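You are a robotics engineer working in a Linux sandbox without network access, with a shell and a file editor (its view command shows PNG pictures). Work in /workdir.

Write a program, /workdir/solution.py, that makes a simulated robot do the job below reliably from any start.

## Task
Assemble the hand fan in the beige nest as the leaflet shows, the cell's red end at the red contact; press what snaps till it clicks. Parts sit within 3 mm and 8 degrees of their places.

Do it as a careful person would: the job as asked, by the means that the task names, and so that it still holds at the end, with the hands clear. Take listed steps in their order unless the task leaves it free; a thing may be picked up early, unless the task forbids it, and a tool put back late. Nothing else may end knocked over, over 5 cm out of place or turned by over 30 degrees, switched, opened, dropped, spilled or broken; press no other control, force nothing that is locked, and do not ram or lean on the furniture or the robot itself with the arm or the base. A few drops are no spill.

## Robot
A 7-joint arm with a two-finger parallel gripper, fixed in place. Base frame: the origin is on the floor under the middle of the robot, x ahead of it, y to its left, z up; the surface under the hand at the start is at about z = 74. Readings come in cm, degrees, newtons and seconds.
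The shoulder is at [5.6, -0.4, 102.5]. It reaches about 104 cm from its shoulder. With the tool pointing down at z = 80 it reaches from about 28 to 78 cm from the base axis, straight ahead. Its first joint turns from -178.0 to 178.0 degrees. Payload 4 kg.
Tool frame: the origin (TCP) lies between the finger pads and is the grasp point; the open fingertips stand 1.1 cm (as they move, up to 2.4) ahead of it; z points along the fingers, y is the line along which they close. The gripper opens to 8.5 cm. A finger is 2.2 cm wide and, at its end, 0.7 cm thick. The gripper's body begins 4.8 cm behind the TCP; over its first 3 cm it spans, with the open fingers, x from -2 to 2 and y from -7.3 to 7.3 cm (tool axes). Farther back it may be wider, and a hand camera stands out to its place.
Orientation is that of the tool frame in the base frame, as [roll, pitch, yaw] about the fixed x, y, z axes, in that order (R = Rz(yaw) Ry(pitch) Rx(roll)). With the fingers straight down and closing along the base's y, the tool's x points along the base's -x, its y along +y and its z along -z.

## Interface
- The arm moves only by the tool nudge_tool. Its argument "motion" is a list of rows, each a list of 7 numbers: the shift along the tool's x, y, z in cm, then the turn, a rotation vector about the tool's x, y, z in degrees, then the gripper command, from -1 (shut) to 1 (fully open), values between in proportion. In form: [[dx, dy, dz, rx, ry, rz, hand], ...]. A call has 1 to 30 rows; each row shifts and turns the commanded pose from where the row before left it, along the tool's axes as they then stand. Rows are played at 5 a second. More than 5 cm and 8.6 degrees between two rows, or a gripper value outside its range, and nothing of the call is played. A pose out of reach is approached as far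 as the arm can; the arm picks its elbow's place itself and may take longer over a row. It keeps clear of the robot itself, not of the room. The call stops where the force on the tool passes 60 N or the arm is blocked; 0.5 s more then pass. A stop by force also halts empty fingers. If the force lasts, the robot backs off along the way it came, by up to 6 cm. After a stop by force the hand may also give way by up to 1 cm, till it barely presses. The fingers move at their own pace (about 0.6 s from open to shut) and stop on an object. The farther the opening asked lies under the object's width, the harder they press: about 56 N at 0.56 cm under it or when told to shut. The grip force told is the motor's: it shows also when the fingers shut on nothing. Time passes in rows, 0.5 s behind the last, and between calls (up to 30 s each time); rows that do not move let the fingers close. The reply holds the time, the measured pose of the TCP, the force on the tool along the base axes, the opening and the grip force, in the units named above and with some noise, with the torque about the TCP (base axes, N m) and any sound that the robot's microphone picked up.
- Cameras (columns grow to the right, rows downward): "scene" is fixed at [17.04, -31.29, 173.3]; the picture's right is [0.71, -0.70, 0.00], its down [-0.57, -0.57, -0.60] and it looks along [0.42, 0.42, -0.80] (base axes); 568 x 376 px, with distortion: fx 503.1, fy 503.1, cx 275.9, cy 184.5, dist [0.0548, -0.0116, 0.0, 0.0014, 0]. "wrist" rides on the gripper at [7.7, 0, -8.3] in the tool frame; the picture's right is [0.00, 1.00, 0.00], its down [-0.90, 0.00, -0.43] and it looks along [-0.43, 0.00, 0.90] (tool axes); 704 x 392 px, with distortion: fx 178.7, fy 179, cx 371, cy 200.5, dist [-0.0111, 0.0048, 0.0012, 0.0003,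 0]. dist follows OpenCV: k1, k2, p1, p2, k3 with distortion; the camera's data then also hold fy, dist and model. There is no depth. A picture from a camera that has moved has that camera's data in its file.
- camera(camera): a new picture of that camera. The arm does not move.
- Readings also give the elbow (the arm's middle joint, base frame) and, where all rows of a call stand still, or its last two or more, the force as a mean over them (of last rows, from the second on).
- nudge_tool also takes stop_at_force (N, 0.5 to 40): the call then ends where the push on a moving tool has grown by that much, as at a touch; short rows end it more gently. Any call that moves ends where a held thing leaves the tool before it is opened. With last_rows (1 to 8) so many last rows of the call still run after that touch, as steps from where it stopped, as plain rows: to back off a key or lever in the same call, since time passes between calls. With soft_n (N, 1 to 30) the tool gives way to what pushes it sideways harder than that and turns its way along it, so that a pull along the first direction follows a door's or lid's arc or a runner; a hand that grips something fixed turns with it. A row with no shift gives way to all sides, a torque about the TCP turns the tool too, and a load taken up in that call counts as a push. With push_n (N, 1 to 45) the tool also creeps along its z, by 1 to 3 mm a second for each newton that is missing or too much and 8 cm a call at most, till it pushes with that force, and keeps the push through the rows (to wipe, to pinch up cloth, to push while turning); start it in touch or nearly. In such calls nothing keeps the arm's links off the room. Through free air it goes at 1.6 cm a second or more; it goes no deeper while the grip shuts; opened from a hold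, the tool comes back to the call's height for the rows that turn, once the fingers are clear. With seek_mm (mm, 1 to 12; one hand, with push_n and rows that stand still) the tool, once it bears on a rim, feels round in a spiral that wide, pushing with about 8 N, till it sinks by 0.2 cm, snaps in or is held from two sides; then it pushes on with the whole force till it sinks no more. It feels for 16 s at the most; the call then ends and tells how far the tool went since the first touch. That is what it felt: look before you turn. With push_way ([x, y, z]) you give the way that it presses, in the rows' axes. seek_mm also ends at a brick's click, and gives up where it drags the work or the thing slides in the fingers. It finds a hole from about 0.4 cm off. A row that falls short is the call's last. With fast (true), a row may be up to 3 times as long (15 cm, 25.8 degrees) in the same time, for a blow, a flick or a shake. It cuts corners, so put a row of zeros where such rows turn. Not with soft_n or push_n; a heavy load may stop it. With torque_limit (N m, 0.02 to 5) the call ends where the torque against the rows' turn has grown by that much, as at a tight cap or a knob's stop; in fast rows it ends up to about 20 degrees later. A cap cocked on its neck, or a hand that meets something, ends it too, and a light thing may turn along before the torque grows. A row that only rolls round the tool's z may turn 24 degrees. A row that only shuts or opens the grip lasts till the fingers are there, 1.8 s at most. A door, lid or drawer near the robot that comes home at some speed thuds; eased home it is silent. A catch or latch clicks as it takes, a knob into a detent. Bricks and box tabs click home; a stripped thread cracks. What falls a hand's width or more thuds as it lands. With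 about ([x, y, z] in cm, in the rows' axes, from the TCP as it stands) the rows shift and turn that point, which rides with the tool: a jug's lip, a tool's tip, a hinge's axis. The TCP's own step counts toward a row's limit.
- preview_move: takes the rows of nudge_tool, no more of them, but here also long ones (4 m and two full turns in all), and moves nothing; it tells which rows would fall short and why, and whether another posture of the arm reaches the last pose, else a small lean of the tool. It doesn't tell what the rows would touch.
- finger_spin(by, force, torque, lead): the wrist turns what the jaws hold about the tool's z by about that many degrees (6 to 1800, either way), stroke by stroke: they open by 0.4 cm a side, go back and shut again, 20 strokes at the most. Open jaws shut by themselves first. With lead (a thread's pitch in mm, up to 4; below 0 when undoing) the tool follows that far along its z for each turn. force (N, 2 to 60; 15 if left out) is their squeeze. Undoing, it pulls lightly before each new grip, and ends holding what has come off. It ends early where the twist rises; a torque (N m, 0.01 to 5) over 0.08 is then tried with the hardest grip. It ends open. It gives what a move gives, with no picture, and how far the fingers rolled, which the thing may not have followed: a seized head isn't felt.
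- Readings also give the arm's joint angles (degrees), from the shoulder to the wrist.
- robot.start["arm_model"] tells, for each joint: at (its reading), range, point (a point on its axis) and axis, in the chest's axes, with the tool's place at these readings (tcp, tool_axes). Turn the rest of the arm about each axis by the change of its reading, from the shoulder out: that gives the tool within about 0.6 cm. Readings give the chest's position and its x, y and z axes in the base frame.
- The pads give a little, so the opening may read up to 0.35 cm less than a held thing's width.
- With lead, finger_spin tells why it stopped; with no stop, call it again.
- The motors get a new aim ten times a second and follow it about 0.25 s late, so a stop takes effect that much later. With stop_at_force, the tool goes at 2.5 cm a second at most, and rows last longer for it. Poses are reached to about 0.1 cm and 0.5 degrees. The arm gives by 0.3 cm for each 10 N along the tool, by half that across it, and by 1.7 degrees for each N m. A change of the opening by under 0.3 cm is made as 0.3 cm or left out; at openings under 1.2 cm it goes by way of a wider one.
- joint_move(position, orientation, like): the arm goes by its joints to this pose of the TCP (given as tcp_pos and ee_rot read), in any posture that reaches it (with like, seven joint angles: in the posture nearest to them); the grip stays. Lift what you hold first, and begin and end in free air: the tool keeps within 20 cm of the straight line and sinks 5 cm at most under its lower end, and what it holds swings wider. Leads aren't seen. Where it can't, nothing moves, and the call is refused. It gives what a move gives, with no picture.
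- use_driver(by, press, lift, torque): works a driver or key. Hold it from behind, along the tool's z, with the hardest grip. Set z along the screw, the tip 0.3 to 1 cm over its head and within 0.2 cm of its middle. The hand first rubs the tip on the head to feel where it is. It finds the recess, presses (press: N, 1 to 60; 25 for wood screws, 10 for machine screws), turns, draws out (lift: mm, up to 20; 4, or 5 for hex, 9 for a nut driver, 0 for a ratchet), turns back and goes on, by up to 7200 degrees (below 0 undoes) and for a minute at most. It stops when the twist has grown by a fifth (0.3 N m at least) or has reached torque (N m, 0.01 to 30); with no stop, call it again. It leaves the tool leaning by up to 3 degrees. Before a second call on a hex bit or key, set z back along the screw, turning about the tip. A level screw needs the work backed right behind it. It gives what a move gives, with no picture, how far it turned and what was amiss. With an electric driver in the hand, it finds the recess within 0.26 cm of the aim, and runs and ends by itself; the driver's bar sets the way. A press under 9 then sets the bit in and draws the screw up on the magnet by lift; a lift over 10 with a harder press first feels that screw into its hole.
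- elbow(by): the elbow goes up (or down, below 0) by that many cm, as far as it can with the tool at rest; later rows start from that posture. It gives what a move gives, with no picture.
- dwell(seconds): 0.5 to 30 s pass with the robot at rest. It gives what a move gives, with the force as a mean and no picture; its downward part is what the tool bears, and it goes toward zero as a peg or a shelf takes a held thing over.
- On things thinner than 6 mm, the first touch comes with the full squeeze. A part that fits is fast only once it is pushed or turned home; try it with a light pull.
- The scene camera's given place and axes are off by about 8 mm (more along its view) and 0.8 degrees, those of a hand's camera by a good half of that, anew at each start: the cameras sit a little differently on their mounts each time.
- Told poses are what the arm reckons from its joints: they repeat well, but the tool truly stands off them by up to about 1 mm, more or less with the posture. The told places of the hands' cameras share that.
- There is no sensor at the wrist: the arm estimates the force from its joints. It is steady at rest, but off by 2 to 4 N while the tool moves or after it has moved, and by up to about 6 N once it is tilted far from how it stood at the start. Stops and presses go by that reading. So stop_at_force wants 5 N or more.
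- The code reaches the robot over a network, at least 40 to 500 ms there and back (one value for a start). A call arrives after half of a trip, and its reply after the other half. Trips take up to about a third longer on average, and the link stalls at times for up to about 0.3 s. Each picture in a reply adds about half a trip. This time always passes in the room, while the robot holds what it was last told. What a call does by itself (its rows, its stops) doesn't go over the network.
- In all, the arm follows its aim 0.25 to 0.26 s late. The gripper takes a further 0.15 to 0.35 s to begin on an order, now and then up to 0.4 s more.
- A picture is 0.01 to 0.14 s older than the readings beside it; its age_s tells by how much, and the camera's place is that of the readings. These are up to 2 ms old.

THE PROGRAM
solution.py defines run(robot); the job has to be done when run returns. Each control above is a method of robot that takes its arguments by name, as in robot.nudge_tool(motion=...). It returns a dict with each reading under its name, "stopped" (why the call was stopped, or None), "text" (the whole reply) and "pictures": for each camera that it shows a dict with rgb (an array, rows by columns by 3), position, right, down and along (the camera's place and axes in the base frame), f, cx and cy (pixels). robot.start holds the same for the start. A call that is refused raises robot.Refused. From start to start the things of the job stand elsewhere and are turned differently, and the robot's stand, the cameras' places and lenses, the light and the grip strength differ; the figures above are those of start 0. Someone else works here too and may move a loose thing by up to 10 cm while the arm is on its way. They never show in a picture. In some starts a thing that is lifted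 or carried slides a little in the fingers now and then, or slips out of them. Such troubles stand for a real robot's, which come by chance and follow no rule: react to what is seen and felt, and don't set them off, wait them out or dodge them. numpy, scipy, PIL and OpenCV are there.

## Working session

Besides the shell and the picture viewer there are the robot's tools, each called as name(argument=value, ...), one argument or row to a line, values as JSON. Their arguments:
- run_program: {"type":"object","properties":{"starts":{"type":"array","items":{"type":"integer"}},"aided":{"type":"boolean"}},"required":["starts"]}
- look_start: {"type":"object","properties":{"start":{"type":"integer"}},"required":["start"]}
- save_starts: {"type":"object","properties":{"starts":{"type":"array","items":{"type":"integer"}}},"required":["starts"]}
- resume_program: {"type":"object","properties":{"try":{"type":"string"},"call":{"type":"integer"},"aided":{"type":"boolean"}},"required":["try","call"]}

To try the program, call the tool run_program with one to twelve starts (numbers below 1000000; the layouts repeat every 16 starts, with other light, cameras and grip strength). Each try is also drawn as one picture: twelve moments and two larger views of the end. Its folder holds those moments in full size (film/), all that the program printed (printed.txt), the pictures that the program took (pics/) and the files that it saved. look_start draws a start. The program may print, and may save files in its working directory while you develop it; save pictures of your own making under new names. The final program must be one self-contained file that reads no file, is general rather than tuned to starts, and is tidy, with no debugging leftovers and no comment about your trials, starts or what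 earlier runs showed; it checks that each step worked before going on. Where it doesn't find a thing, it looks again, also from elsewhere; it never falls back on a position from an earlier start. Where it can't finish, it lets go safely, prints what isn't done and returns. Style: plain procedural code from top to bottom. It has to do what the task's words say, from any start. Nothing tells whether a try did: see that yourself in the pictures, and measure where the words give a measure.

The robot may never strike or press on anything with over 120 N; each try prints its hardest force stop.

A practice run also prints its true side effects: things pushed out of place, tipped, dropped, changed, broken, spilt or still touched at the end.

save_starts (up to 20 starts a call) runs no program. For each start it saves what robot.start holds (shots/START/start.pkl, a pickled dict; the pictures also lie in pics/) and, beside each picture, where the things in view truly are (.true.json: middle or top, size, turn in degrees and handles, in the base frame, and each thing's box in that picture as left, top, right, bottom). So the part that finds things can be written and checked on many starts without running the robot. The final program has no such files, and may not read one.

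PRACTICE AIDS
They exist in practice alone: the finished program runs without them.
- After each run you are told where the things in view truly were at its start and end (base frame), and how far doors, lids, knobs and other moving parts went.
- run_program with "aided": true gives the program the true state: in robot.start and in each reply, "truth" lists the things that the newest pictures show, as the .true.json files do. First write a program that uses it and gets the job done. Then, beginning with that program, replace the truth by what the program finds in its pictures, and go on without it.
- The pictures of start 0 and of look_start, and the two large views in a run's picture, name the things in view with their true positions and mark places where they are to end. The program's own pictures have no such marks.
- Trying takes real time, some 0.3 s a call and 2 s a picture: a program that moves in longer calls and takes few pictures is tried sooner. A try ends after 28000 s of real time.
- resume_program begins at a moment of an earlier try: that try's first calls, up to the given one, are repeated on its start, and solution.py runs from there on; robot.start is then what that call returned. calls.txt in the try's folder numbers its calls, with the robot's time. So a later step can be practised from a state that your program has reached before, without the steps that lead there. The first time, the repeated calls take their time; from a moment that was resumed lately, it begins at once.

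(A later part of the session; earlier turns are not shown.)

run_program(
  starts=[79,84,85,86,87,88,89,90,91,92,93,94],
  aided=true,
)

```text
start 79: the program ran to its end; ended at 751 s after 399 calls; force stops 0; side effects: none; picture: runs/035_start79/film.png
truly, at the start (base frame, cm): fan housing middle [40.5, 30.9, 75.5], turned -126.0 degrees; circuit board middle [65.8, 9.6, 74.9], turned 102.0 degrees; red contact middle [61.9, -5.6, 74.9], turned -144.0 degrees; black contact middle [61.4, -18.1, 74.9], turned -94.0 degrees; battery cell middle [40.9, -15.7, 74.9], turned 132.0 degrees; charging port middle [63.9, 2.1, 75.0], turned 165.0 degrees; fan motor middle [78.3, 43.5, 75.2], turned -93.0 degrees; small rotor middle [68.2, 18.8, 74.8], turned 25.0 degrees; front grille middle [68.8, 35.4, 75.0], turned -83.0 degrees; centre cap middle [43.4, -3.2, 74.6], turned -61.0 degrees; long cover middle [63.0, -44.7, 74.8], turned 6.0 degrees; speed knob middle [55.8, -29.5, 74.7], turned 45.0 degrees; power key middle [55.8, -23.9, 74.6], turned -139.0 degrees
truly, at the end (base frame, cm): fan housing middle [53.8, 0.9, 76.7], turned -90.0 degrees; small rotor middle [53.7, 7.9, 77.8], turned 99.0 degrees; front grille middle [53.8, 7.9, 78.9], turned -21.0 degrees; centre cap middle [53.8, 7.9, 79.6], turned 34.0 degrees; long cover middle [53.9, -4.2, 77.1], turned -90.0 degrees; speed knob middle [53.9, 1.6, 77.9], turned 137.0 degrees; power key middle [53.9, -0.1, 77.7], turned 143.0 degrees; leaflet middle [86.7, 1.0, 87.3], turned -90.0 degrees
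The fan is assembled.

start 84: the program ran to its end; ended at 865 s after 418 calls; force stops 0; side effects: none; picture: runs/035_start84/film.png
truly, at the start (base frame, cm): fan housing middle [40.6, 25.6, 75.5], turned 6.0 degrees; circuit board middle [51.6, -34.1, 74.9], turned -124.0 degrees; red contact middle [63.3, 2.1, 74.9], turned -29.0 degrees; black contact middle [65.8, -6.6, 74.9], turned 48.0 degrees; battery cell middle [74.4, -34.0, 74.9], turned -143.0 degrees; charging port middle [58.3, -11.4, 75.0], turned 159.0 degrees; fan motor middle [66.0, 39.6, 75.2], turned 60.0 degrees; small rotor middle [66.2, 30.1, 74.8], turned 97.0 degrees; front grille middle [77.1, 52.1, 75.0], turned -19.0 degrees; centre cap middle [66.5, 12.0, 74.6], turned -82.0 degrees; long cover middle [53.6, -17.9, 74.8], turned 0.0 degrees; speed knob middle [43.0, -8.5, 74.7], turned 93.0 degrees; power key middle [45.1, -32.5, 74.6], turned 133.0 degrees
truly, at the end (base frame, cm): fan housing middle [53.8, 5.9, 76.7], turned -90.0 degrees; circuit board middle [53.8, 5.7, 76.8], turned -90.0 degrees; red contact middle [53.8, 3.5, 76.5], turned 90.0 degrees; black contact middle [53.8, -3.9, 76.5], turned 90.0 degrees; battery cell middle [75.2, 6.8, 74.9], turned -79.0 degrees; charging port middle [53.8, -5.1, 76.5], turned -90.0 degrees; small rotor middle [53.8, 12.8, 77.8], turned 157.0 degrees; front grille middle [77.1, 52.1, 75.0], turned -19.0 degrees; centre cap middle [66.5, 12.0, 74.6], turned -82.0 degrees; long cover middle [53.6, -17.9, 74.8], turned 0.0 degrees; speed knob middle [43.0, -8.5, 74.7], turned 93.0 degrees; power key middle [45.1, -32.5, 74.6], turned 133.0 degrees; leaflet middle [86.0, 7.7, 87.3], turned -85.0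 degrees
FAILED cell
Not fitted: cell, cover, key, knob, grille, cap

start 85: the program ran to its end; ended at 2100 s after 1036 calls; force stops 0; side effects: none; picture: runs/035_start85/film.png
truly, at the start (base frame, cm): fan housing middle [64.7, 42.0, 75.5], turned -89.0 degrees; circuit board middle [58.4, -31.8, 74.9], turned 39.0 degrees; red contact middle [71.5, -3.5, 74.9], turned -59.0 degrees; black contact middle [72.6, -16.0, 74.9], turned 1.0 degrees; battery cell middle [63.9, -10.4, 74.9], turned -165.0 degrees; charging port middle [81.8, -17.0, 75.0], turned -49.0 degrees; fan motor middle [49.6, 10.1, 75.2], turned -80.0 degrees; small rotor middle [49.5, 39.7, 74.8], turned 156.0 degrees; front grille middle [81.1, 49.1, 75.0], turned 129.0 degrees; centre cap middle [73.9, 23.7, 74.6], turned 69.0 degrees; long cover middle [51.6, -13.3, 74.8], turned 70.0 degrees; speed knob middle [43.6, -21.7, 74.7], turned -15.0 degrees; power key middle [45.8, 1.3, 74.6], turned -88.0 degrees
truly, at the end (base frame, cm): fan housing middle [58.9, 10.9, 76.7], turned -90.0 degrees; small rotor middle [58.9, 17.8, 77.8], turned -157.0 degrees; front grille middle [58.8, 17.9, 78.9], turned -172.0 degrees; centre cap middle [58.8, 17.9, 79.6], turned 139.0 degrees; long cover middle [58.9, 5.8, 77.2], turned -90.0 degrees; speed knob middle [58.9, 11.6, 77.9], turned 98.0 degrees; power key middle [58.9, 9.9, 77.7], turned 59.0 degrees; leaflet middle [91.8, 8.3, 87.3], turned -92.0 degrees
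The fan is assembled.

start 86: the program ran to its end; ended at 693 s after 386 calls; force stops 0; side effects: none; picture: runs/035_start86/film.png
truly, at the start (base frame, cm): fan housing middle [37.7, 24.4, 75.5], turned 128.0 degrees; circuit board middle [44.0, -36.0, 74.9], turned 112.0 degrees; red contact middle [62.9, -9.6, 74.9], turned 88.0 degrees; black contact middle [65.3, -5.3, 74.9], turned 113.0 degrees; battery cell middle [71.5, -17.9, 74.9], turned -21.0 degrees; charging port middle [51.1, -23.0, 75.0], turned -38.0 degrees; fan motor middle [60.4, 39.5, 75.2], turned 38.0 degrees; small rotor middle [63.1, 24.7, 74.8], turned 43.0 degrees; front grille middle [71.0, 52.9, 75.0], turned -19.0 degrees; centre cap middle [53.3, -12.5, 74.6], turned -85.0 degrees; long cover middle [41.3, -3.1, 74.8], turned -60.0 degrees; speed knob middle [43.7, -13.8, 74.7], turned -25.0 degrees; power key middle [41.0, -24.4, 74.6], turned 107.0 degrees; leaflet middle [86.7, 6.0, 87.3], turned -90.0 degrees
truly, at the end (base frame, cm): fan housing middle [53.7, 5.8, 76.7], turned -90.0 degrees; small rotor middle [53.6, 12.8, 77.8], turned 110.0 degrees; front grille middle [53.7, 12.8, 78.9], turned 32.0 degrees; centre cap middle [53.7, 12.8, 79.6], turned 20.0 degrees; long cover middle [53.7, 0.8, 77.1], turned -90.0 degrees; speed knob middle [53.7, 6.5, 77.9], turned 78.0 degrees; power key middle [53.7, 4.8, 77.7], turned 101.0 degrees; leaflet middle [86.7, 6.0, 87.3], turned -90.0 degrees
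The fan is assembled.

start 87: the program ran to its end; ended at 1073 s after 486 calls; force stops 0; side effects: none; picture: runs/035_start87/film.png
truly, at the start (base frame, cm): fan housing middle [39.7, 8.2, 75.5], turned -140.0 degrees; circuit board middle [76.6, -49.1, 74.9], turned -116.0 degrees; red contact middle [64.5, -11.1, 74.9], turned -99.0 degrees; black contact middle [71.2, -34.7, 74.9], turned 89.0 degrees; battery cell middle [67.1, -22.2, 74.9], turned 43.0 degrees; charging port middle [48.3, -32.0, 75.0], turned 138.0 degrees; fan motor middle [70.2, 2.1, 75.2], turned -103.0 degrees; small rotor middle [67.6, 15.8, 74.8], turned -117.0 degrees; front grille middle [59.3, 31.2, 75.0], turned -104.0 degrees; centre cap middle [70.1, -4.6, 74.6], turned 108.0 degrees; long cover middle [64.3, -35.9, 74.8], turned -107.0 degrees; speed knob middle [39.3, -11.2, 74.7], turned -130.0 degrees; power key middle [40.6, -23.1, 74.6], turned 99.0 degrees
truly, at the end (base frame, cm): fan housing middle [53.8, -9.1, 76.7], turned -90.0 degrees; small rotor middle [53.9, -2.0, 77.8], turned -44.0 degrees; front grille middle [53.8, -2.1, 78.9], turned -44.0 degrees; centre cap middle [53.8, -2.1, 79.6], turned -158.0 degrees; long cover middle [53.8, -14.1, 77.1], turned -90.0 degrees; speed knob middle [53.8, -8.4, 77.9], turned 103.0 degrees; power key middle [53.8, -10.1, 77.7], turned 80.0 degrees; leaflet middle [86.7, -9.0, 87.3], turned -90.0 degrees
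The fan is assembled.

start 88: the program ran to its end; ended at 1286 s after 516 calls; force stops 0; side effects: none; picture: runs/035_start88/film.png
truly, at the start (base frame, cm): fan housing middle [61.2, 39.6, 75.5], turned 97.0 degrees; circuit board middle [40.6, -7.0, 74.9], turned 176.0 degrees; red contact middle [75.5, -1.1, 74.9], turned -176.0 degrees; black contact middle [77.0, -5.9, 74.9], turned -80.0 degrees; battery cell middle [71.5, -24.9, 74.9], turned 103.0 degrees; charging port middle [70.4, -16.0, 75.0], turned -53.0 degrees; fan motor middle [48.4, 0.1, 75.2], turned -71.0 degrees; small rotor middle [87.2, 33.5, 74.8], turned 42.0 degrees; front grille middle [76.1, 51.0, 75.0], turned 162.0 degrees; centre cap middle [53.9, -7.9, 74.6], turned 72.0 degrees; long cover middle [50.9, -23.9, 74.8], turned -142.0 degrees; speed knob middle [66.1, -21.7, 74.7], turned -143.0 degrees; power key middle [81.7, -28.6, 74.6], turned 109.0 degrees
truly, at the end (base frame, cm): fan housing middle [63.8, 5.9, 76.7], turned -90.0 degrees; circuit board middle [40.6, -7.0, 74.9], turned 176.0 degrees; red contact middle [75.5, -1.1, 74.9], turned -176.0 degrees; black contact middle [77.0, -5.9, 74.9], turned -80.0 degrees; battery cell middle [71.5, -24.9, 74.9], turned 103.0 degrees; charging port middle [70.4, -16.0, 75.0], turned -53.0 degrees; fan motor middle [59.8, 24.5, 75.2], turned 21.0 degrees; small rotor middle [87.2, 33.5, 74.8], turned 42.0 degrees; front grille middle [76.1, 51.0, 75.0], turned 162.0 degrees; centre cap middle [53.9, -7.9, 74.6], turned 72.0 degrees; long cover middle [50.9, -23.9, 74.8], turned -142.0 degrees; speed knob middle [66.1, -21.7, 74.7], turned -143.0 degrees; power key middle [81.7, -28.6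, 74.6], turned 109.0 degrees; leaflet middle [95.9, -1.7, 87.3], turned -94.0 degrees
FAILED motor
Not fitted: motor, rotor, board, port, black contact, red contact, cell, cover, key, knob, grille, cap

start 89: the program ran to its end; ended at 852 s after 421 calls; force stops 0; side effects: none; picture: runs/035_start89/film.png
truly, at the start (base frame, cm): fan housing middle [39.8, 13.8, 75.5], turned -79.0 degrees; circuit board middle [79.6, -20.9, 74.9], turned 74.0 degrees; red contact middle [62.6, 7.6, 74.9], turned -115.0 degrees; black contact middle [61.1, -7.3, 74.9], turned 14.0 degrees; battery cell middle [43.8, -3.5, 74.9], turned -136.0 degrees; charging port middle [55.8, -25.0, 75.0], turned -77.0 degrees; fan motor middle [55.1, 49.1, 75.2], turned -1.0 degrees; small rotor middle [56.7, 37.7, 74.8], turned -57.0 degrees; front grille middle [85.4, 45.7, 75.0], turned -56.0 degrees; centre cap middle [43.8, 40.9, 74.6], turned -9.0 degrees; long cover middle [39.2, -18.0, 74.8], turned -160.0 degrees; speed knob middle [61.4, -23.0, 74.7], turned -147.0 degrees; power key middle [48.2, -9.3, 74.6], turned -168.0 degrees
truly, at the end (base frame, cm): fan housing middle [53.7, 10.8, 76.7], turned -90.0 degrees; small rotor middle [53.8, 17.9, 77.8], turned -3.0 degrees; front grille middle [53.7, 17.8, 78.9], turned 5.0 degrees; centre cap middle [53.7, 17.8, 79.6], turned 34.0 degrees; long cover middle [53.7, 5.8, 77.1], turned -90.0 degrees; speed knob middle [53.7, 11.6, 77.9], turned 164.0 degrees; power key middle [53.7, 9.9, 77.7], turned 81.0 degrees; leaflet middle [84.2, 4.4, 87.3], turned -85.0 degrees
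The fan is assembled.

start 90: the program ran to its end; ended at 1689 s after 823 calls; force stops 0; side effects: none; picture: runs/035_start90/film.png
truly, at the start (base frame, cm): fan housing middle [43.4, 28.6, 75.5], turned 84.0 degrees; circuit board middle [70.1, -34.7, 74.9], turned 172.0 degrees; red contact middle [71.8, -12.2, 74.9], turned -45.0 degrees; black contact middle [62.7, -11.5, 74.9], turned -148.0 degrees; battery cell middle [59.2, -41.9, 74.9], turned 95.0 degrees; charging port middle [40.4, -20.5, 75.0], turned 41.0 degrees; fan motor middle [63.3, -30.6, 75.2], turned 73.0 degrees; small rotor middle [56.0, 13.4, 74.8], turned -80.0 degrees; front grille middle [87.7, 15.6, 75.0], turned -82.0 degrees; centre cap middle [71.0, 16.4, 74.6], turned -31.0 degrees; long cover middle [43.1, -38.1, 74.8], turned -67.0 degrees; speed knob middle [68.5, -28.2, 74.7], turned -115.0 degrees; power key middle [67.6, -3.1, 74.6], turned 12.0 degrees; leaflet middle [85.2, -13.3, 87.3], turned -93.0 degrees
truly, at the end (base frame, cm): fan housing middle [53.7, -9.2, 76.7], turned -90.0 degrees; small rotor middle [53.8, -2.1, 77.8], turned -4.0 degrees; front grille middle [53.7, -2.2, 78.9], turned 29.0 degrees; centre cap middle [53.7, -2.2, 79.6], turned 46.0 degrees; long cover middle [53.7, -14.2, 77.1], turned -90.0 degrees; speed knob middle [53.7, -8.5, 77.9], turned 175.0 degrees; power key middle [53.7, -10.2, 77.7], turned 173.0 degrees; leaflet middle [85.2, -13.3, 87.3], turned -93.0 degrees
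The fan is assembled.

start 91: the program ran to its end; ended at 707 s after 410 calls; force stops 0; side effects: none; picture: runs/035_start91/film.png
truly, at the start (base frame, cm): fan housing middle [55.6, 47.5, 75.5], turned 76.0 degrees; circuit board middle [70.0, -11.5, 74.9], turned -177.0 degrees; red contact middle [73.7, 10.2, 74.9], turned -7.0 degrees; black contact middle [69.2, 3.5, 74.9], turned -32.0 degrees; battery cell middle [45.9, 3.5, 74.9], turned -78.0 degrees; charging port middle [53.0, -9.4, 75.0], turned 77.0 degrees; fan motor middle [66.7, 52.1, 75.2], turned -11.0 degrees; small rotor middle [70.4, 39.8, 74.8], turned -76.0 degrees; front grille middle [80.2, 58.8, 75.0], turned 28.0 degrees; centre cap middle [43.8, 18.0, 74.6], turned 143.0 degrees; long cover middle [56.5, -2.5, 74.8], turned 6.0 degrees; speed knob middle [78.6, 1.3, 74.7], turned -65.0 degrees; power key middle [73.5, -5.1, 74.6], turned -48.0 degrees
truly, at the end (base frame, cm): fan housing middle [58.8, 15.9, 76.7], turned -90.0 degrees; small rotor middle [58.9, 23.1, 77.8], turned -17.0 degrees; front grille middle [58.8, 22.9, 78.9], turned 80.0 degrees; centre cap middle [58.8, 22.9, 79.6], turned -153.0 degrees; long cover middle [58.8, 10.9, 77.1], turned -90.0 degrees; speed knob middle [58.9, 16.6, 77.9], turned 166.0 degrees; power key middle [58.9, 14.9, 77.7], turned 172.0 degrees; leaflet middle [91.5, 23.0, 87.3], turned -90.0 degrees
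The fan is assembled.

start 92: the program ran to its end; ended at 689 s after 394 calls; force stops 0; side effects: none; picture: runs/035_start92/film.png
truly, at the start (base frame, cm): fan housing middle [39.6, 32.4, 75.5], turned 35.0 degrees; circuit board middle [61.9, -6.2, 74.9], turned -178.0 degrees; red contact middle [66.6, -2.2, 74.9], turned -48.0 degrees; black contact middle [70.4, -1.7, 74.9], turned -121.0 degrees; battery cell middle [64.5, -14.4, 74.9], turned 91.0 degrees; charging port middle [80.0, -27.8, 75.0], turned -74.0 degrees; fan motor middle [64.0, 3.8, 75.2], turned -31.0 degrees; small rotor middle [64.3, 30.7, 74.8], turned -76.0 degrees; front grille middle [66.5, 47.2, 75.0], turned -121.0 degrees; centre cap middle [71.2, 14.6, 74.6], turned 11.0 degrees; long cover middle [40.9, -10.2, 74.8], turned 139.0 degrees; speed knob middle [50.7, -7.9, 74.7], turned -22.0 degrees; power key middle [61.9, 13.4, 74.6], turned 131.0 degrees
truly, at the end (base frame, cm): fan housing middle [53.8, 10.8, 76.7], turned -90.0 degrees; small rotor middle [53.8, 17.9, 77.8], turned -14.0 degrees; front grille middle [53.7, 17.8, 78.9], turned -70.0 degrees; centre cap middle [53.7, 17.8, 79.6], turned 103.0 degrees; long cover middle [53.8, 5.8, 77.1], turned -90.0 degrees; speed knob middle [53.8, 11.5, 77.9], turned 76.0 degrees; power key middle [53.8, 9.8, 77.7], turned -174.0 degrees; leaflet middle [86.7, 11.0, 87.3], turned -90.0 degrees
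The fan is assembled.

start 93: the program ran to its end; ended at 703 s after 417 calls; force stops 0; side effects: none; picture: runs/035_start93/film.png
truly, at the start (base frame, cm): fan housing middle [42.9, 27.8, 75.5], turned -72.0 degrees; circuit board middle [62.5, -51.6, 74.9], turned 157.0 degrees; red contact middle [77.1, -9.9, 74.9], turned -28.0 degrees; black contact middle [69.0, -14.7, 74.9], turned 103.0 degrees; battery cell middle [65.0, -28.9, 74.9], turned 120.0 degrees; charging port middle [74.1, -26.7, 75.0], turned -84.0 degrees; fan motor middle [67.1, -10.2, 75.2], turned 29.0 degrees; small rotor middle [64.9, 15.8, 74.8], turned 143.0 degrees; front grille middle [72.5, 41.3, 75.0], turned -142.0 degrees; centre cap middle [73.6, -20.6, 74.6], turned -57.0 degrees; long cover middle [47.1, -20.9, 74.8], turned -88.0 degrees; speed knob middle [45.4, -10.3, 74.7], turned 90.0 degrees; power key middle [57.7, -43.9, 74.6], turned 42.0 degrees
truly, at the end (base frame, cm): fan housing middle [58.8, -4.2, 76.7], turned -90.0 degrees; small rotor middle [58.9, 2.7, 77.8], turned -142.0 degrees; front grille middle [58.8, 2.8, 78.9], turned -83.0 degrees; centre cap middle [58.8, 2.8, 79.6], turned 51.0 degrees; long cover middle [58.8, -9.2, 77.1], turned -90.0 degrees; speed knob middle [58.8, -3.5, 77.9], turned 89.0 degrees; power key middle [58.8, -5.2, 77.7], turned 173.0 degrees; leaflet middle [91.7, -5.4, 87.3], turned -90.0 degrees
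The fan is assembled.

start 94: the program ran to its end; ended at 639 s after 374 calls; force stops 0; side effects: none; picture: runs/035_start94/film.png
truly, at the start (base frame, cm): fan housing middle [42.2, 42.1, 75.5], turned 143.0 degrees; circuit board middle [73.6, -2.9, 74.9], turned -170.0 degrees; red contact middle [71.0, 4.0, 74.9], turned 40.0 degrees; black contact middle [74.6, 8.2, 74.9], turned 101.0 degrees; battery cell middle [64.5, -10.2, 74.9], turned -79.0 degrees; charging port middle [44.3, -21.4, 75.0], turned 97.0 degrees; fan motor middle [42.8, 26.8, 75.2], turned 11.0 degrees; small rotor middle [62.5, 36.3, 74.8], turned -179.0 degrees; front grille middle [80.2, 43.7, 75.0], turned -52.0 degrees; centre cap middle [71.1, 14.7, 74.6], turned -174.0 degrees; long cover middle [47.1, 1.2, 74.8], turned -85.0 degrees; speed knob middle [68.9, -16.1, 74.7], turned 98.0 degrees; power key middle [57.7, -27.1, 74.6], turned -165.0 degrees
truly, at the end (base frame, cm): fan housing middle [58.8, 10.9, 76.7], turned -90.0 degrees; small rotor middle [58.9, 17.9, 77.8], turned -122.0 degrees; front grille middle [58.8, 17.9, 78.9], turned 8.0 degrees; centre cap middle [58.8, 17.9, 79.6], turned -97.0 degrees; long cover middle [58.8, 5.9, 77.1], turned -90.0 degrees; speed knob middle [58.9, 11.7, 77.9], turned -167.0 degrees; power key middle [58.8, 10.0, 77.7], turned 158.0 degrees; leaflet middle [91.7, 11.0, 87.3], turned -90.0 degrees
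The fan is assembled.
```

```bash
cd /workdir && python3 dev/s.py 035 -q 14
```

```text
035_start79 The fan is assembled. | takes {'motor': 2, 'cover': 2}
  None: [c3 p0] !! unwind [146.1, -15.7, 142.8, 113.3, 27.1, 19.4, 28.3] [ 59.66 0.05 100.01]
  None: [c5 p0] !! unwound [7.4, 33.0, 12.9, 70.0, -6.8, 77.6, 5.2]
  None: [c21 p7] !! unwind [20.9, 14.1, 23.9, 112.4, -20.1, 20.0, -31.5] [59.64 1.45 99.94]
  None: [c23 p7] !! unwound [-3.4, 33.1, -8.7, 69.8, 4.8, 77.0, -3.2]
  motor: [c73 p23] held 0.77 [-0.137 0.007] 0.0 err [0.16 0.07 1.32] TRUE [ 0.06 -0.15] foot 1.3 yaw -33.0 tilt 1
  cover: [c221 p51] laid [ 0.03 -0.09 0.26]
035_start84 FAILED cell
Not fitted: cell, cover, key, knob, grille, cap | takes {'motor': 2, 'cell': 11}
  None: [c16 p7] !! unwind [1.2, 14.1, -8.9, 111.6, 7.8, 18.8, 42.7] [ 59.02 8.08 100. ]
  None: [c18 p7] !! unwound [16.9, 33.1, 15.3, 70.0, -8.5, 77.9, 6.6]
  housing: [c44 p16] !! nudged [0.07 0.05 0.01] F [-0.2, -4.1, 9.7] w 3.99 
  cell: [c221 p55] look near cell 0.88 False at [14. 9.4 -0.3] tilt 0 TRUE d 0.1 tilt 23
  cell: [c234 p60] look for cell 0.53
  cell: [c237 p61] rescue {'cost': 15.14, 'width': 6.3, 'opening': 7.5, 'left': 0.0, 'room': 0.32}
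  cell: [c255 p68] look near cell 0.86 False at [ 6.7 21.3 -0.3] tilt 0 TRUE d 0.1 tilt 146
  cell: [c255 p68] rescue {'cost': 30.08, 'width': 6.3, 'opening': 7.5, 'left': 0.0, 'room': 0.56}
  cell: [c273 p75] look near cell 0.88 False at [ 6.7 21.3 -0.3] tilt 0 TRUE d 0.2 tilt 146
  cell: [c273 p75] rescue {'cost': 56.42, 'width': 6.3, 'opening': 7.5, 'left': 0.0, 'room': 0.26}
  cell: [c291 p82] look near cell 0.86 False at [ 6.7 21.3 -0.3] tilt 0 TRUE d 0.2 tilt 146
  cell: [c291 p82] rescue {'cost': 65.38, 'width': 6.3, 'opening': 7.5, 'left': 0.0, 'room': 0.38}
  cell: [c291 p82] !! drag [-3. 0. 0.]
  cell: [c309 p89] look near cell 0.8 False at [ 6.2 21.4 -0.3] tilt 0 TRUE d 0.1 tilt 118
035_start85 The fan is assembled. | takes {'housing': 8, 'board': 4, 'port': 2, 'cell': 6, 'cap': 2}
  None: [c17 p7] !! unwind [20.0, 13.3, 7.9, 112.6, -6.7, 18.1, 56.4] [ 58.04 12.54 100.04]
  None: [c19 p7] !! unwound [21.8, 33.1, 15.1, 69.9, -8.3, 78.0, 6.2]
  housing: [c65 p24] look near housing 0.62 True at [-27.4 -14. 0.2] tilt 2 TRUE d 0.1 tilt 0
  housing: [c65 p24] rescue {'cost': 45.57, 'width': 3.99, 'opening': 5.19, 'left': 0.0, 'room': 0.06}
  housing: [c93 p34] look near housing 0.55 True at [-16.1 -9.1 1.1] tilt 18 TRUE d 0.3 tilt 16
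  housing: [c99 p37] look near housing 0.56 True at [-16. -9.1 1.1] tilt 15 TRUE d 0.2 tilt 16
  housing: [c105 p40] look near housing 0.53 True at [-15.8 -9.1 1.2] tilt 15 TRUE d 0.3 tilt 16
  housing: [c111 p43] look near housing 0.59 True at [-16.1 -9.2 1.2] tilt 15 TRUE d 0.2 tilt 16
  housing: [c111 p43] rescue {'cost': 24.2, 'width': 3.99, 'opening': 5.19, 'left': 0.0, 'room': 0.31}
  housing: [c132 p48] !! nudged [0. 0. 0.28] F [-0.3, -0.7, 10.0] w 4.0 
  housing: [c135 p49] held 0.39 [0.007 0.03 ] 0.73 err [0.02 0.08 2.03] TRUE [6.97 0.11] foot 1.7 yaw -90.0 tilt 1
  housing: [c138 p49] !! nudged [-0.02 -0.03 0.27] F [1.5, 2.3, 8.4] w 4.0 
  housing: [c144 p50] !! nudged [-0.01 0.05 0.2 ] F [-1.7, 0.4, 10.0] w 4.0 
  housing: [c163 p57] look near housing 0.64 True at [ 1.6 -16. 0.1] tilt 3 TRUE d 0.3 tilt 0
035_start86 The fan is assembled. | takes {}
  None: [c19 p7] !! unwind [11.7, 13.5, 3.3, 112.1, -2.9, 18.5, 52.8] [ 58.96 8.44 100.01]
  None: [c21 p7] !! unwound [18.0, 33.3, 16.1, 70.0, -8.6, 78.0, 6.5]
  motor: [c59 p20] held 0.8 [-0.133 -0.012] 0.0 err [ 0.21 -0.02 1.3 ] TRUE [ 0.22 -0.02] foot 1.3 yaw 93.0 tilt 1
  port: [c121 p30] look for port None
  port: [c123 p31] look for port 0.71
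  cell: [c204 p47] SEATED cell 0.92 0 [ 0.07 -0.193] -0.54 housing [ 0.161 -0.051] 0.35 TRUE [ 0.07 -0.11] foot -0.3 yaw -90.0 tilt 26
  cover: [c215 p50] !! nudged [-0.03 -0.05 0.13] F [-1.0, -0.1, 10.1] w 4.0 
  grille: [c333 p78] laid [0.08 0.04 2.41]
035_start87 The fan is assembled. | takes {'housing': 3, 'board': 3, 'black contact': 2, 'cover': 2}
  None: [c17 p7] !! unwind [-42.8, 17.9, -38.7, 110.8, 35.5, 22.4, 17.5] [ 58.5 -11.1 100.03]
  None: [c19 p7] !! unwound [-3.7, 33.2, 15.6, 69.9, -8.9, 78.1, 6.7]
  housing: [c52 p21] look near housing 0.57 True at [ 1.6 -4.1 2. ] tilt 4 TRUE d 0.5 tilt 5
  housing: [c58 p24] look near housing 0.61 True at [ 1.9 -4. 2.1] tilt 9 TRUE d 0.3 tilt 5
  housing: [c58 p24] rescue {'cost': 13.78, 'width': 3.99, 'opening': 5.19, 'left': 0.0, 'room': 0.4}
  motor: [c90 p33] held 0.71 [-0.135 -0.01 ] -0.0 err [ 0.13 -0.03 1.18] TRUE [ 0.16 -0.11] foot 1.2 yaw -16.0 tilt 0
  rotor: [c123 p42] look near rotor 0.83 True at [-0.1 0.1 2.8] tilt 0 TRUE d 0.1 tilt 0
  board: [c140 p45] gripped 2.24 0.1 0.03 [-0.033 0.001] [-0.975 0.041 2.617] [ 0. 0. -0.1]
  board: [c144 p46] seen board (True, 0.72, ([ 83.42 , -48.013, 74.927]), ([6.648, 1.052, 0. ])) TRUE [83.3, -48.1] foot 74.0 yaw -143.0 tilt 0
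  board: [c154 p49] laid [0.03 0.02 0.32]
  cover: [c288 p75] held 0.85 [0.126 0.019] 0.3 err [ 0.11 -0.03 2.21] TRUE [ 0.04 -0.1 ] foot 2.1 yaw -90.0 tilt 0
  cover: [c291 p75] !! nudged [0.01 0.03 1.12] F [0.5, 0.8, 6.7] w 3.99 
  cover: [c297 p76] !! nudged [-0.01 -0.04 0.98] F [0.1, 1.4, 7.9] w 3.99 
  cover: [c303 p77] !! nudged [-0.01 0.1 0.99] F [0.2, 0.8, 9.1] w 3.99 
035_start88 D motor
Not fitted: motor, rotor, board, port, black contact, red contact, cell, cover, key, knob, grille, cap | takes {'motor': 5}
  None: [c17 p7] !! unwind [-5.4, 14.2, -14.4, 112.2, 12.0, 18.1, 39.2] [ 59.11 6.33 100. ]
  None: [c19 p7] !! unwound [15.1, 33.3, 15.2, 69.7, -8.3, 78.3, 6.0]
  motor: [c70 p25] look near motor 0.5 True at [ 12.5 -17.1 -0.2] tilt 100 TRUE d 0.4 tilt 87
  motor: [c76 p28] look near motor 0.35 True at [-0.7 -3.1 1.6] tilt 30 TRUE d 19.0 tilt 87
  motor: [c78 p29] look for motor None
  motor: [c80 p30] look for motor None
  motor: [c82 p31] look for motor None
  motor: [c84 p32] look for motor None
  motor: [c86 p33] look for motor None
  motor: [c88 p34] look for motor None
  motor: [c90 p35] look for motor None
  motor: [c92 p36] look for motor None
  motor: [c94 p37] look for motor None
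  motor: [c96 p38] look for motor None
035_start89 The fan is assembled. | takes {'board': 3, 'red contact': 2}
  None: [c17 p7] !! unwind [23.2, 13.7, 9.4, 112.0, -7.7, 18.9, 57.2] [57.77 14.39 99.99]
  None: [c19 p7] !! unwound [24.2, 33.1, 16.3, 70.2, -9.4, 77.8, 6.8]
  motor: [c58 p20] held 0.81 [-0.12 -0.008] 0.0 err [ 0.05 -0.02 1.29] TRUE [ 0.04 -0.15] foot 1.3 yaw 44.0 tilt 0
  board: [c106 p27] gripped 0.72 0.1 0.0 [-0.001 0.001] [-0.008 0.18 2.824] [ 0. 0. -0.]
  board: [c110 p28] seen board (False, 0.41, ([ 79.597, -20.891, 74.928]), ([0., 0., 0.])) TRUE [72.1, -24.0] foot 74.0 yaw 76.0 tilt 0
  board: [c122 p34] look near board 0.87 False at [41.9 18.3 -0.2] tilt 0 TRUE d 0.1 tilt 0
035_start90 The fan is assembled. | takes {'board': 2, 'cover': 9}
  None: [c16 p7] !! unwind [-12.1, 13.6, 0.0, 112.2, 0.7, 18.2, -50.8] [ 58.43 -11.29 100. ]
  None: [c18 p7] !! unwound [-18.4, 33.7, -11.2, 69.1, 6.3, 77.9, -4.2]
  motor: [c60 p20] held 0.9 [-0.13 0.02] -0.0 err [0.06 0.03 1.26] TRUE [0.11 0.04] foot 1.2 yaw -168.0 tilt 0
  port: [c143 p35] !! nudged [0.09 0.07 0.68] F [-2.3, -1.1, 10.2] w 1.61 
  cover: [c233 p52] !! nudged [-0.04 0.05 0.4 ] F [-0.6, -0.5, 10.9] w 4.01 
  cover: [c239 p53] !! nudged [0.02 0.03 0.4 ] F [-0.1, -0.5, 9.4] w 4.01 
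  cover: [c245 p54] !! nudged [0.06 0.11 0.41] F [1.0, 0.1, 9.1] w 4.01 
  cover: [c263 p61] look near cover 0.64 False at [ 10.5 -12.5 -0.3] tilt 0 TRUE d 0.2 tilt 0
  cover: [c280 p68] look near cover 0.37 True at [11.4 -5.4 0.9] tilt 4 TRUE d 0.3 tilt 0
  cover: [c286 p71] look near cover 0.37 True at [11.4 -5.4 0.9] tilt 3 TRUE d 0.3 tilt 0
  cover: [c292 p74] look near cover 0.34 True at [11.5 -5.1 1. ] tilt 1 TRUE d 0.2 tilt 0
  cover: [c298 p77] look near cover 0.3 True at [ 6.2 -3.8 1.6] tilt 11 TRUE d 5.6 tilt 0
  cover: [c300 p78] look for cover None
  cover: [c302 p79] look for cover None
035_start91 The fan is assembled. | takes {'motor': 2, 'rotor': 2}
  None: [c16 p7] !! unwind [-2.4, 15.5, -25.2, 111.4, 23.6, 19.6, 28.2] [ 56.99 16.72 100.02]
  None: [c18 p7] !! unwound [26.7, 33.3, 15.4, 69.7, -8.5, 78.3, 6.1]
  grille: [c340 p80] seen grille (False, 0.72, ([80.22 , 58.696, 75.08 ]), ([0., 0., 0.])) TRUE [80.2, 58.8] foot 74.0 yaw 28.0 tilt 0
  grille: [c352 p86] look near grille 0.86 False at [-36. 21.2 -0.1] tilt 0 TRUE d 0.1 tilt 0
035_start92 The fan is assembled. | takes {'port': 2}
  None: [c16 p7] !! unwind [18.5, 13.5, 4.1, 112.0, -1.7, 18.7, 51.4] [ 57.8 13.8 100.04]
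  None: [c18 p7] !! unwound [23.4, 33.4, 15.7, 69.7, -8.4, 78.2, 6.4]
  motor: [c55 p20] held 0.78 [-0.145 -0.002] 0.0 err [ 0.16 -0.07 1.28] TRUE [0.12 0.06] foot 1.2 yaw 56.0 tilt 0
  port: [c122 p31] gripped 1.0 38.9 0.34 [-0.034 0.121] [-0.848 0.222 3.072] [ 0. 0. -0.4]
  grille: [c341 p79] laid [0.03 0.04 1.76]
  cap: [c375 p85] gripped 3.28 33.0 0.41 [0.1 0.046] [0.04 0.068 2.746] [0. 0. 0.]
  cap: [c377 p86] held 0.9 [-0.158 -0.072] 0.0 err [ 0.13 -0.08 1.52] TRUE [ 0.03 -0.02] foot 1.5 yaw 103.0 tilt 0
035_start93 The fan is assembled. | takes {'board': 2, 'port': 2, 'red contact': 2, 'cap': 2}
  None: [c16 p7] !! unwind [10.1, 13.8, 19.9, 112.6, -17.2, 19.1, -33.9] [59.39 -5.6 99.95]
  None: [c18 p7] !! unwound [-10.9, 33.5, -8.6, 69.2, 4.7, 77.7, -2.9]
035_start94 The fan is assembled. | takes {}
  None: [c17 p7] !! unwind [17.6, 13.4, 6.0, 112.2, -3.9, 18.4, 53.5] [ 58.33 11.68 100.06]
  None: [c19 p7] !! unwound [20.0, 33.1, 14.5, 70.0, -8.6, 77.9, 6.7]
  motor: [c56 p20] held 0.65 [-0.121 0.003] -0.0 err [0.02 0.04 1.21] TRUE [-0.02 0.02] foot 1.2 yaw 65.0 tilt 0
```

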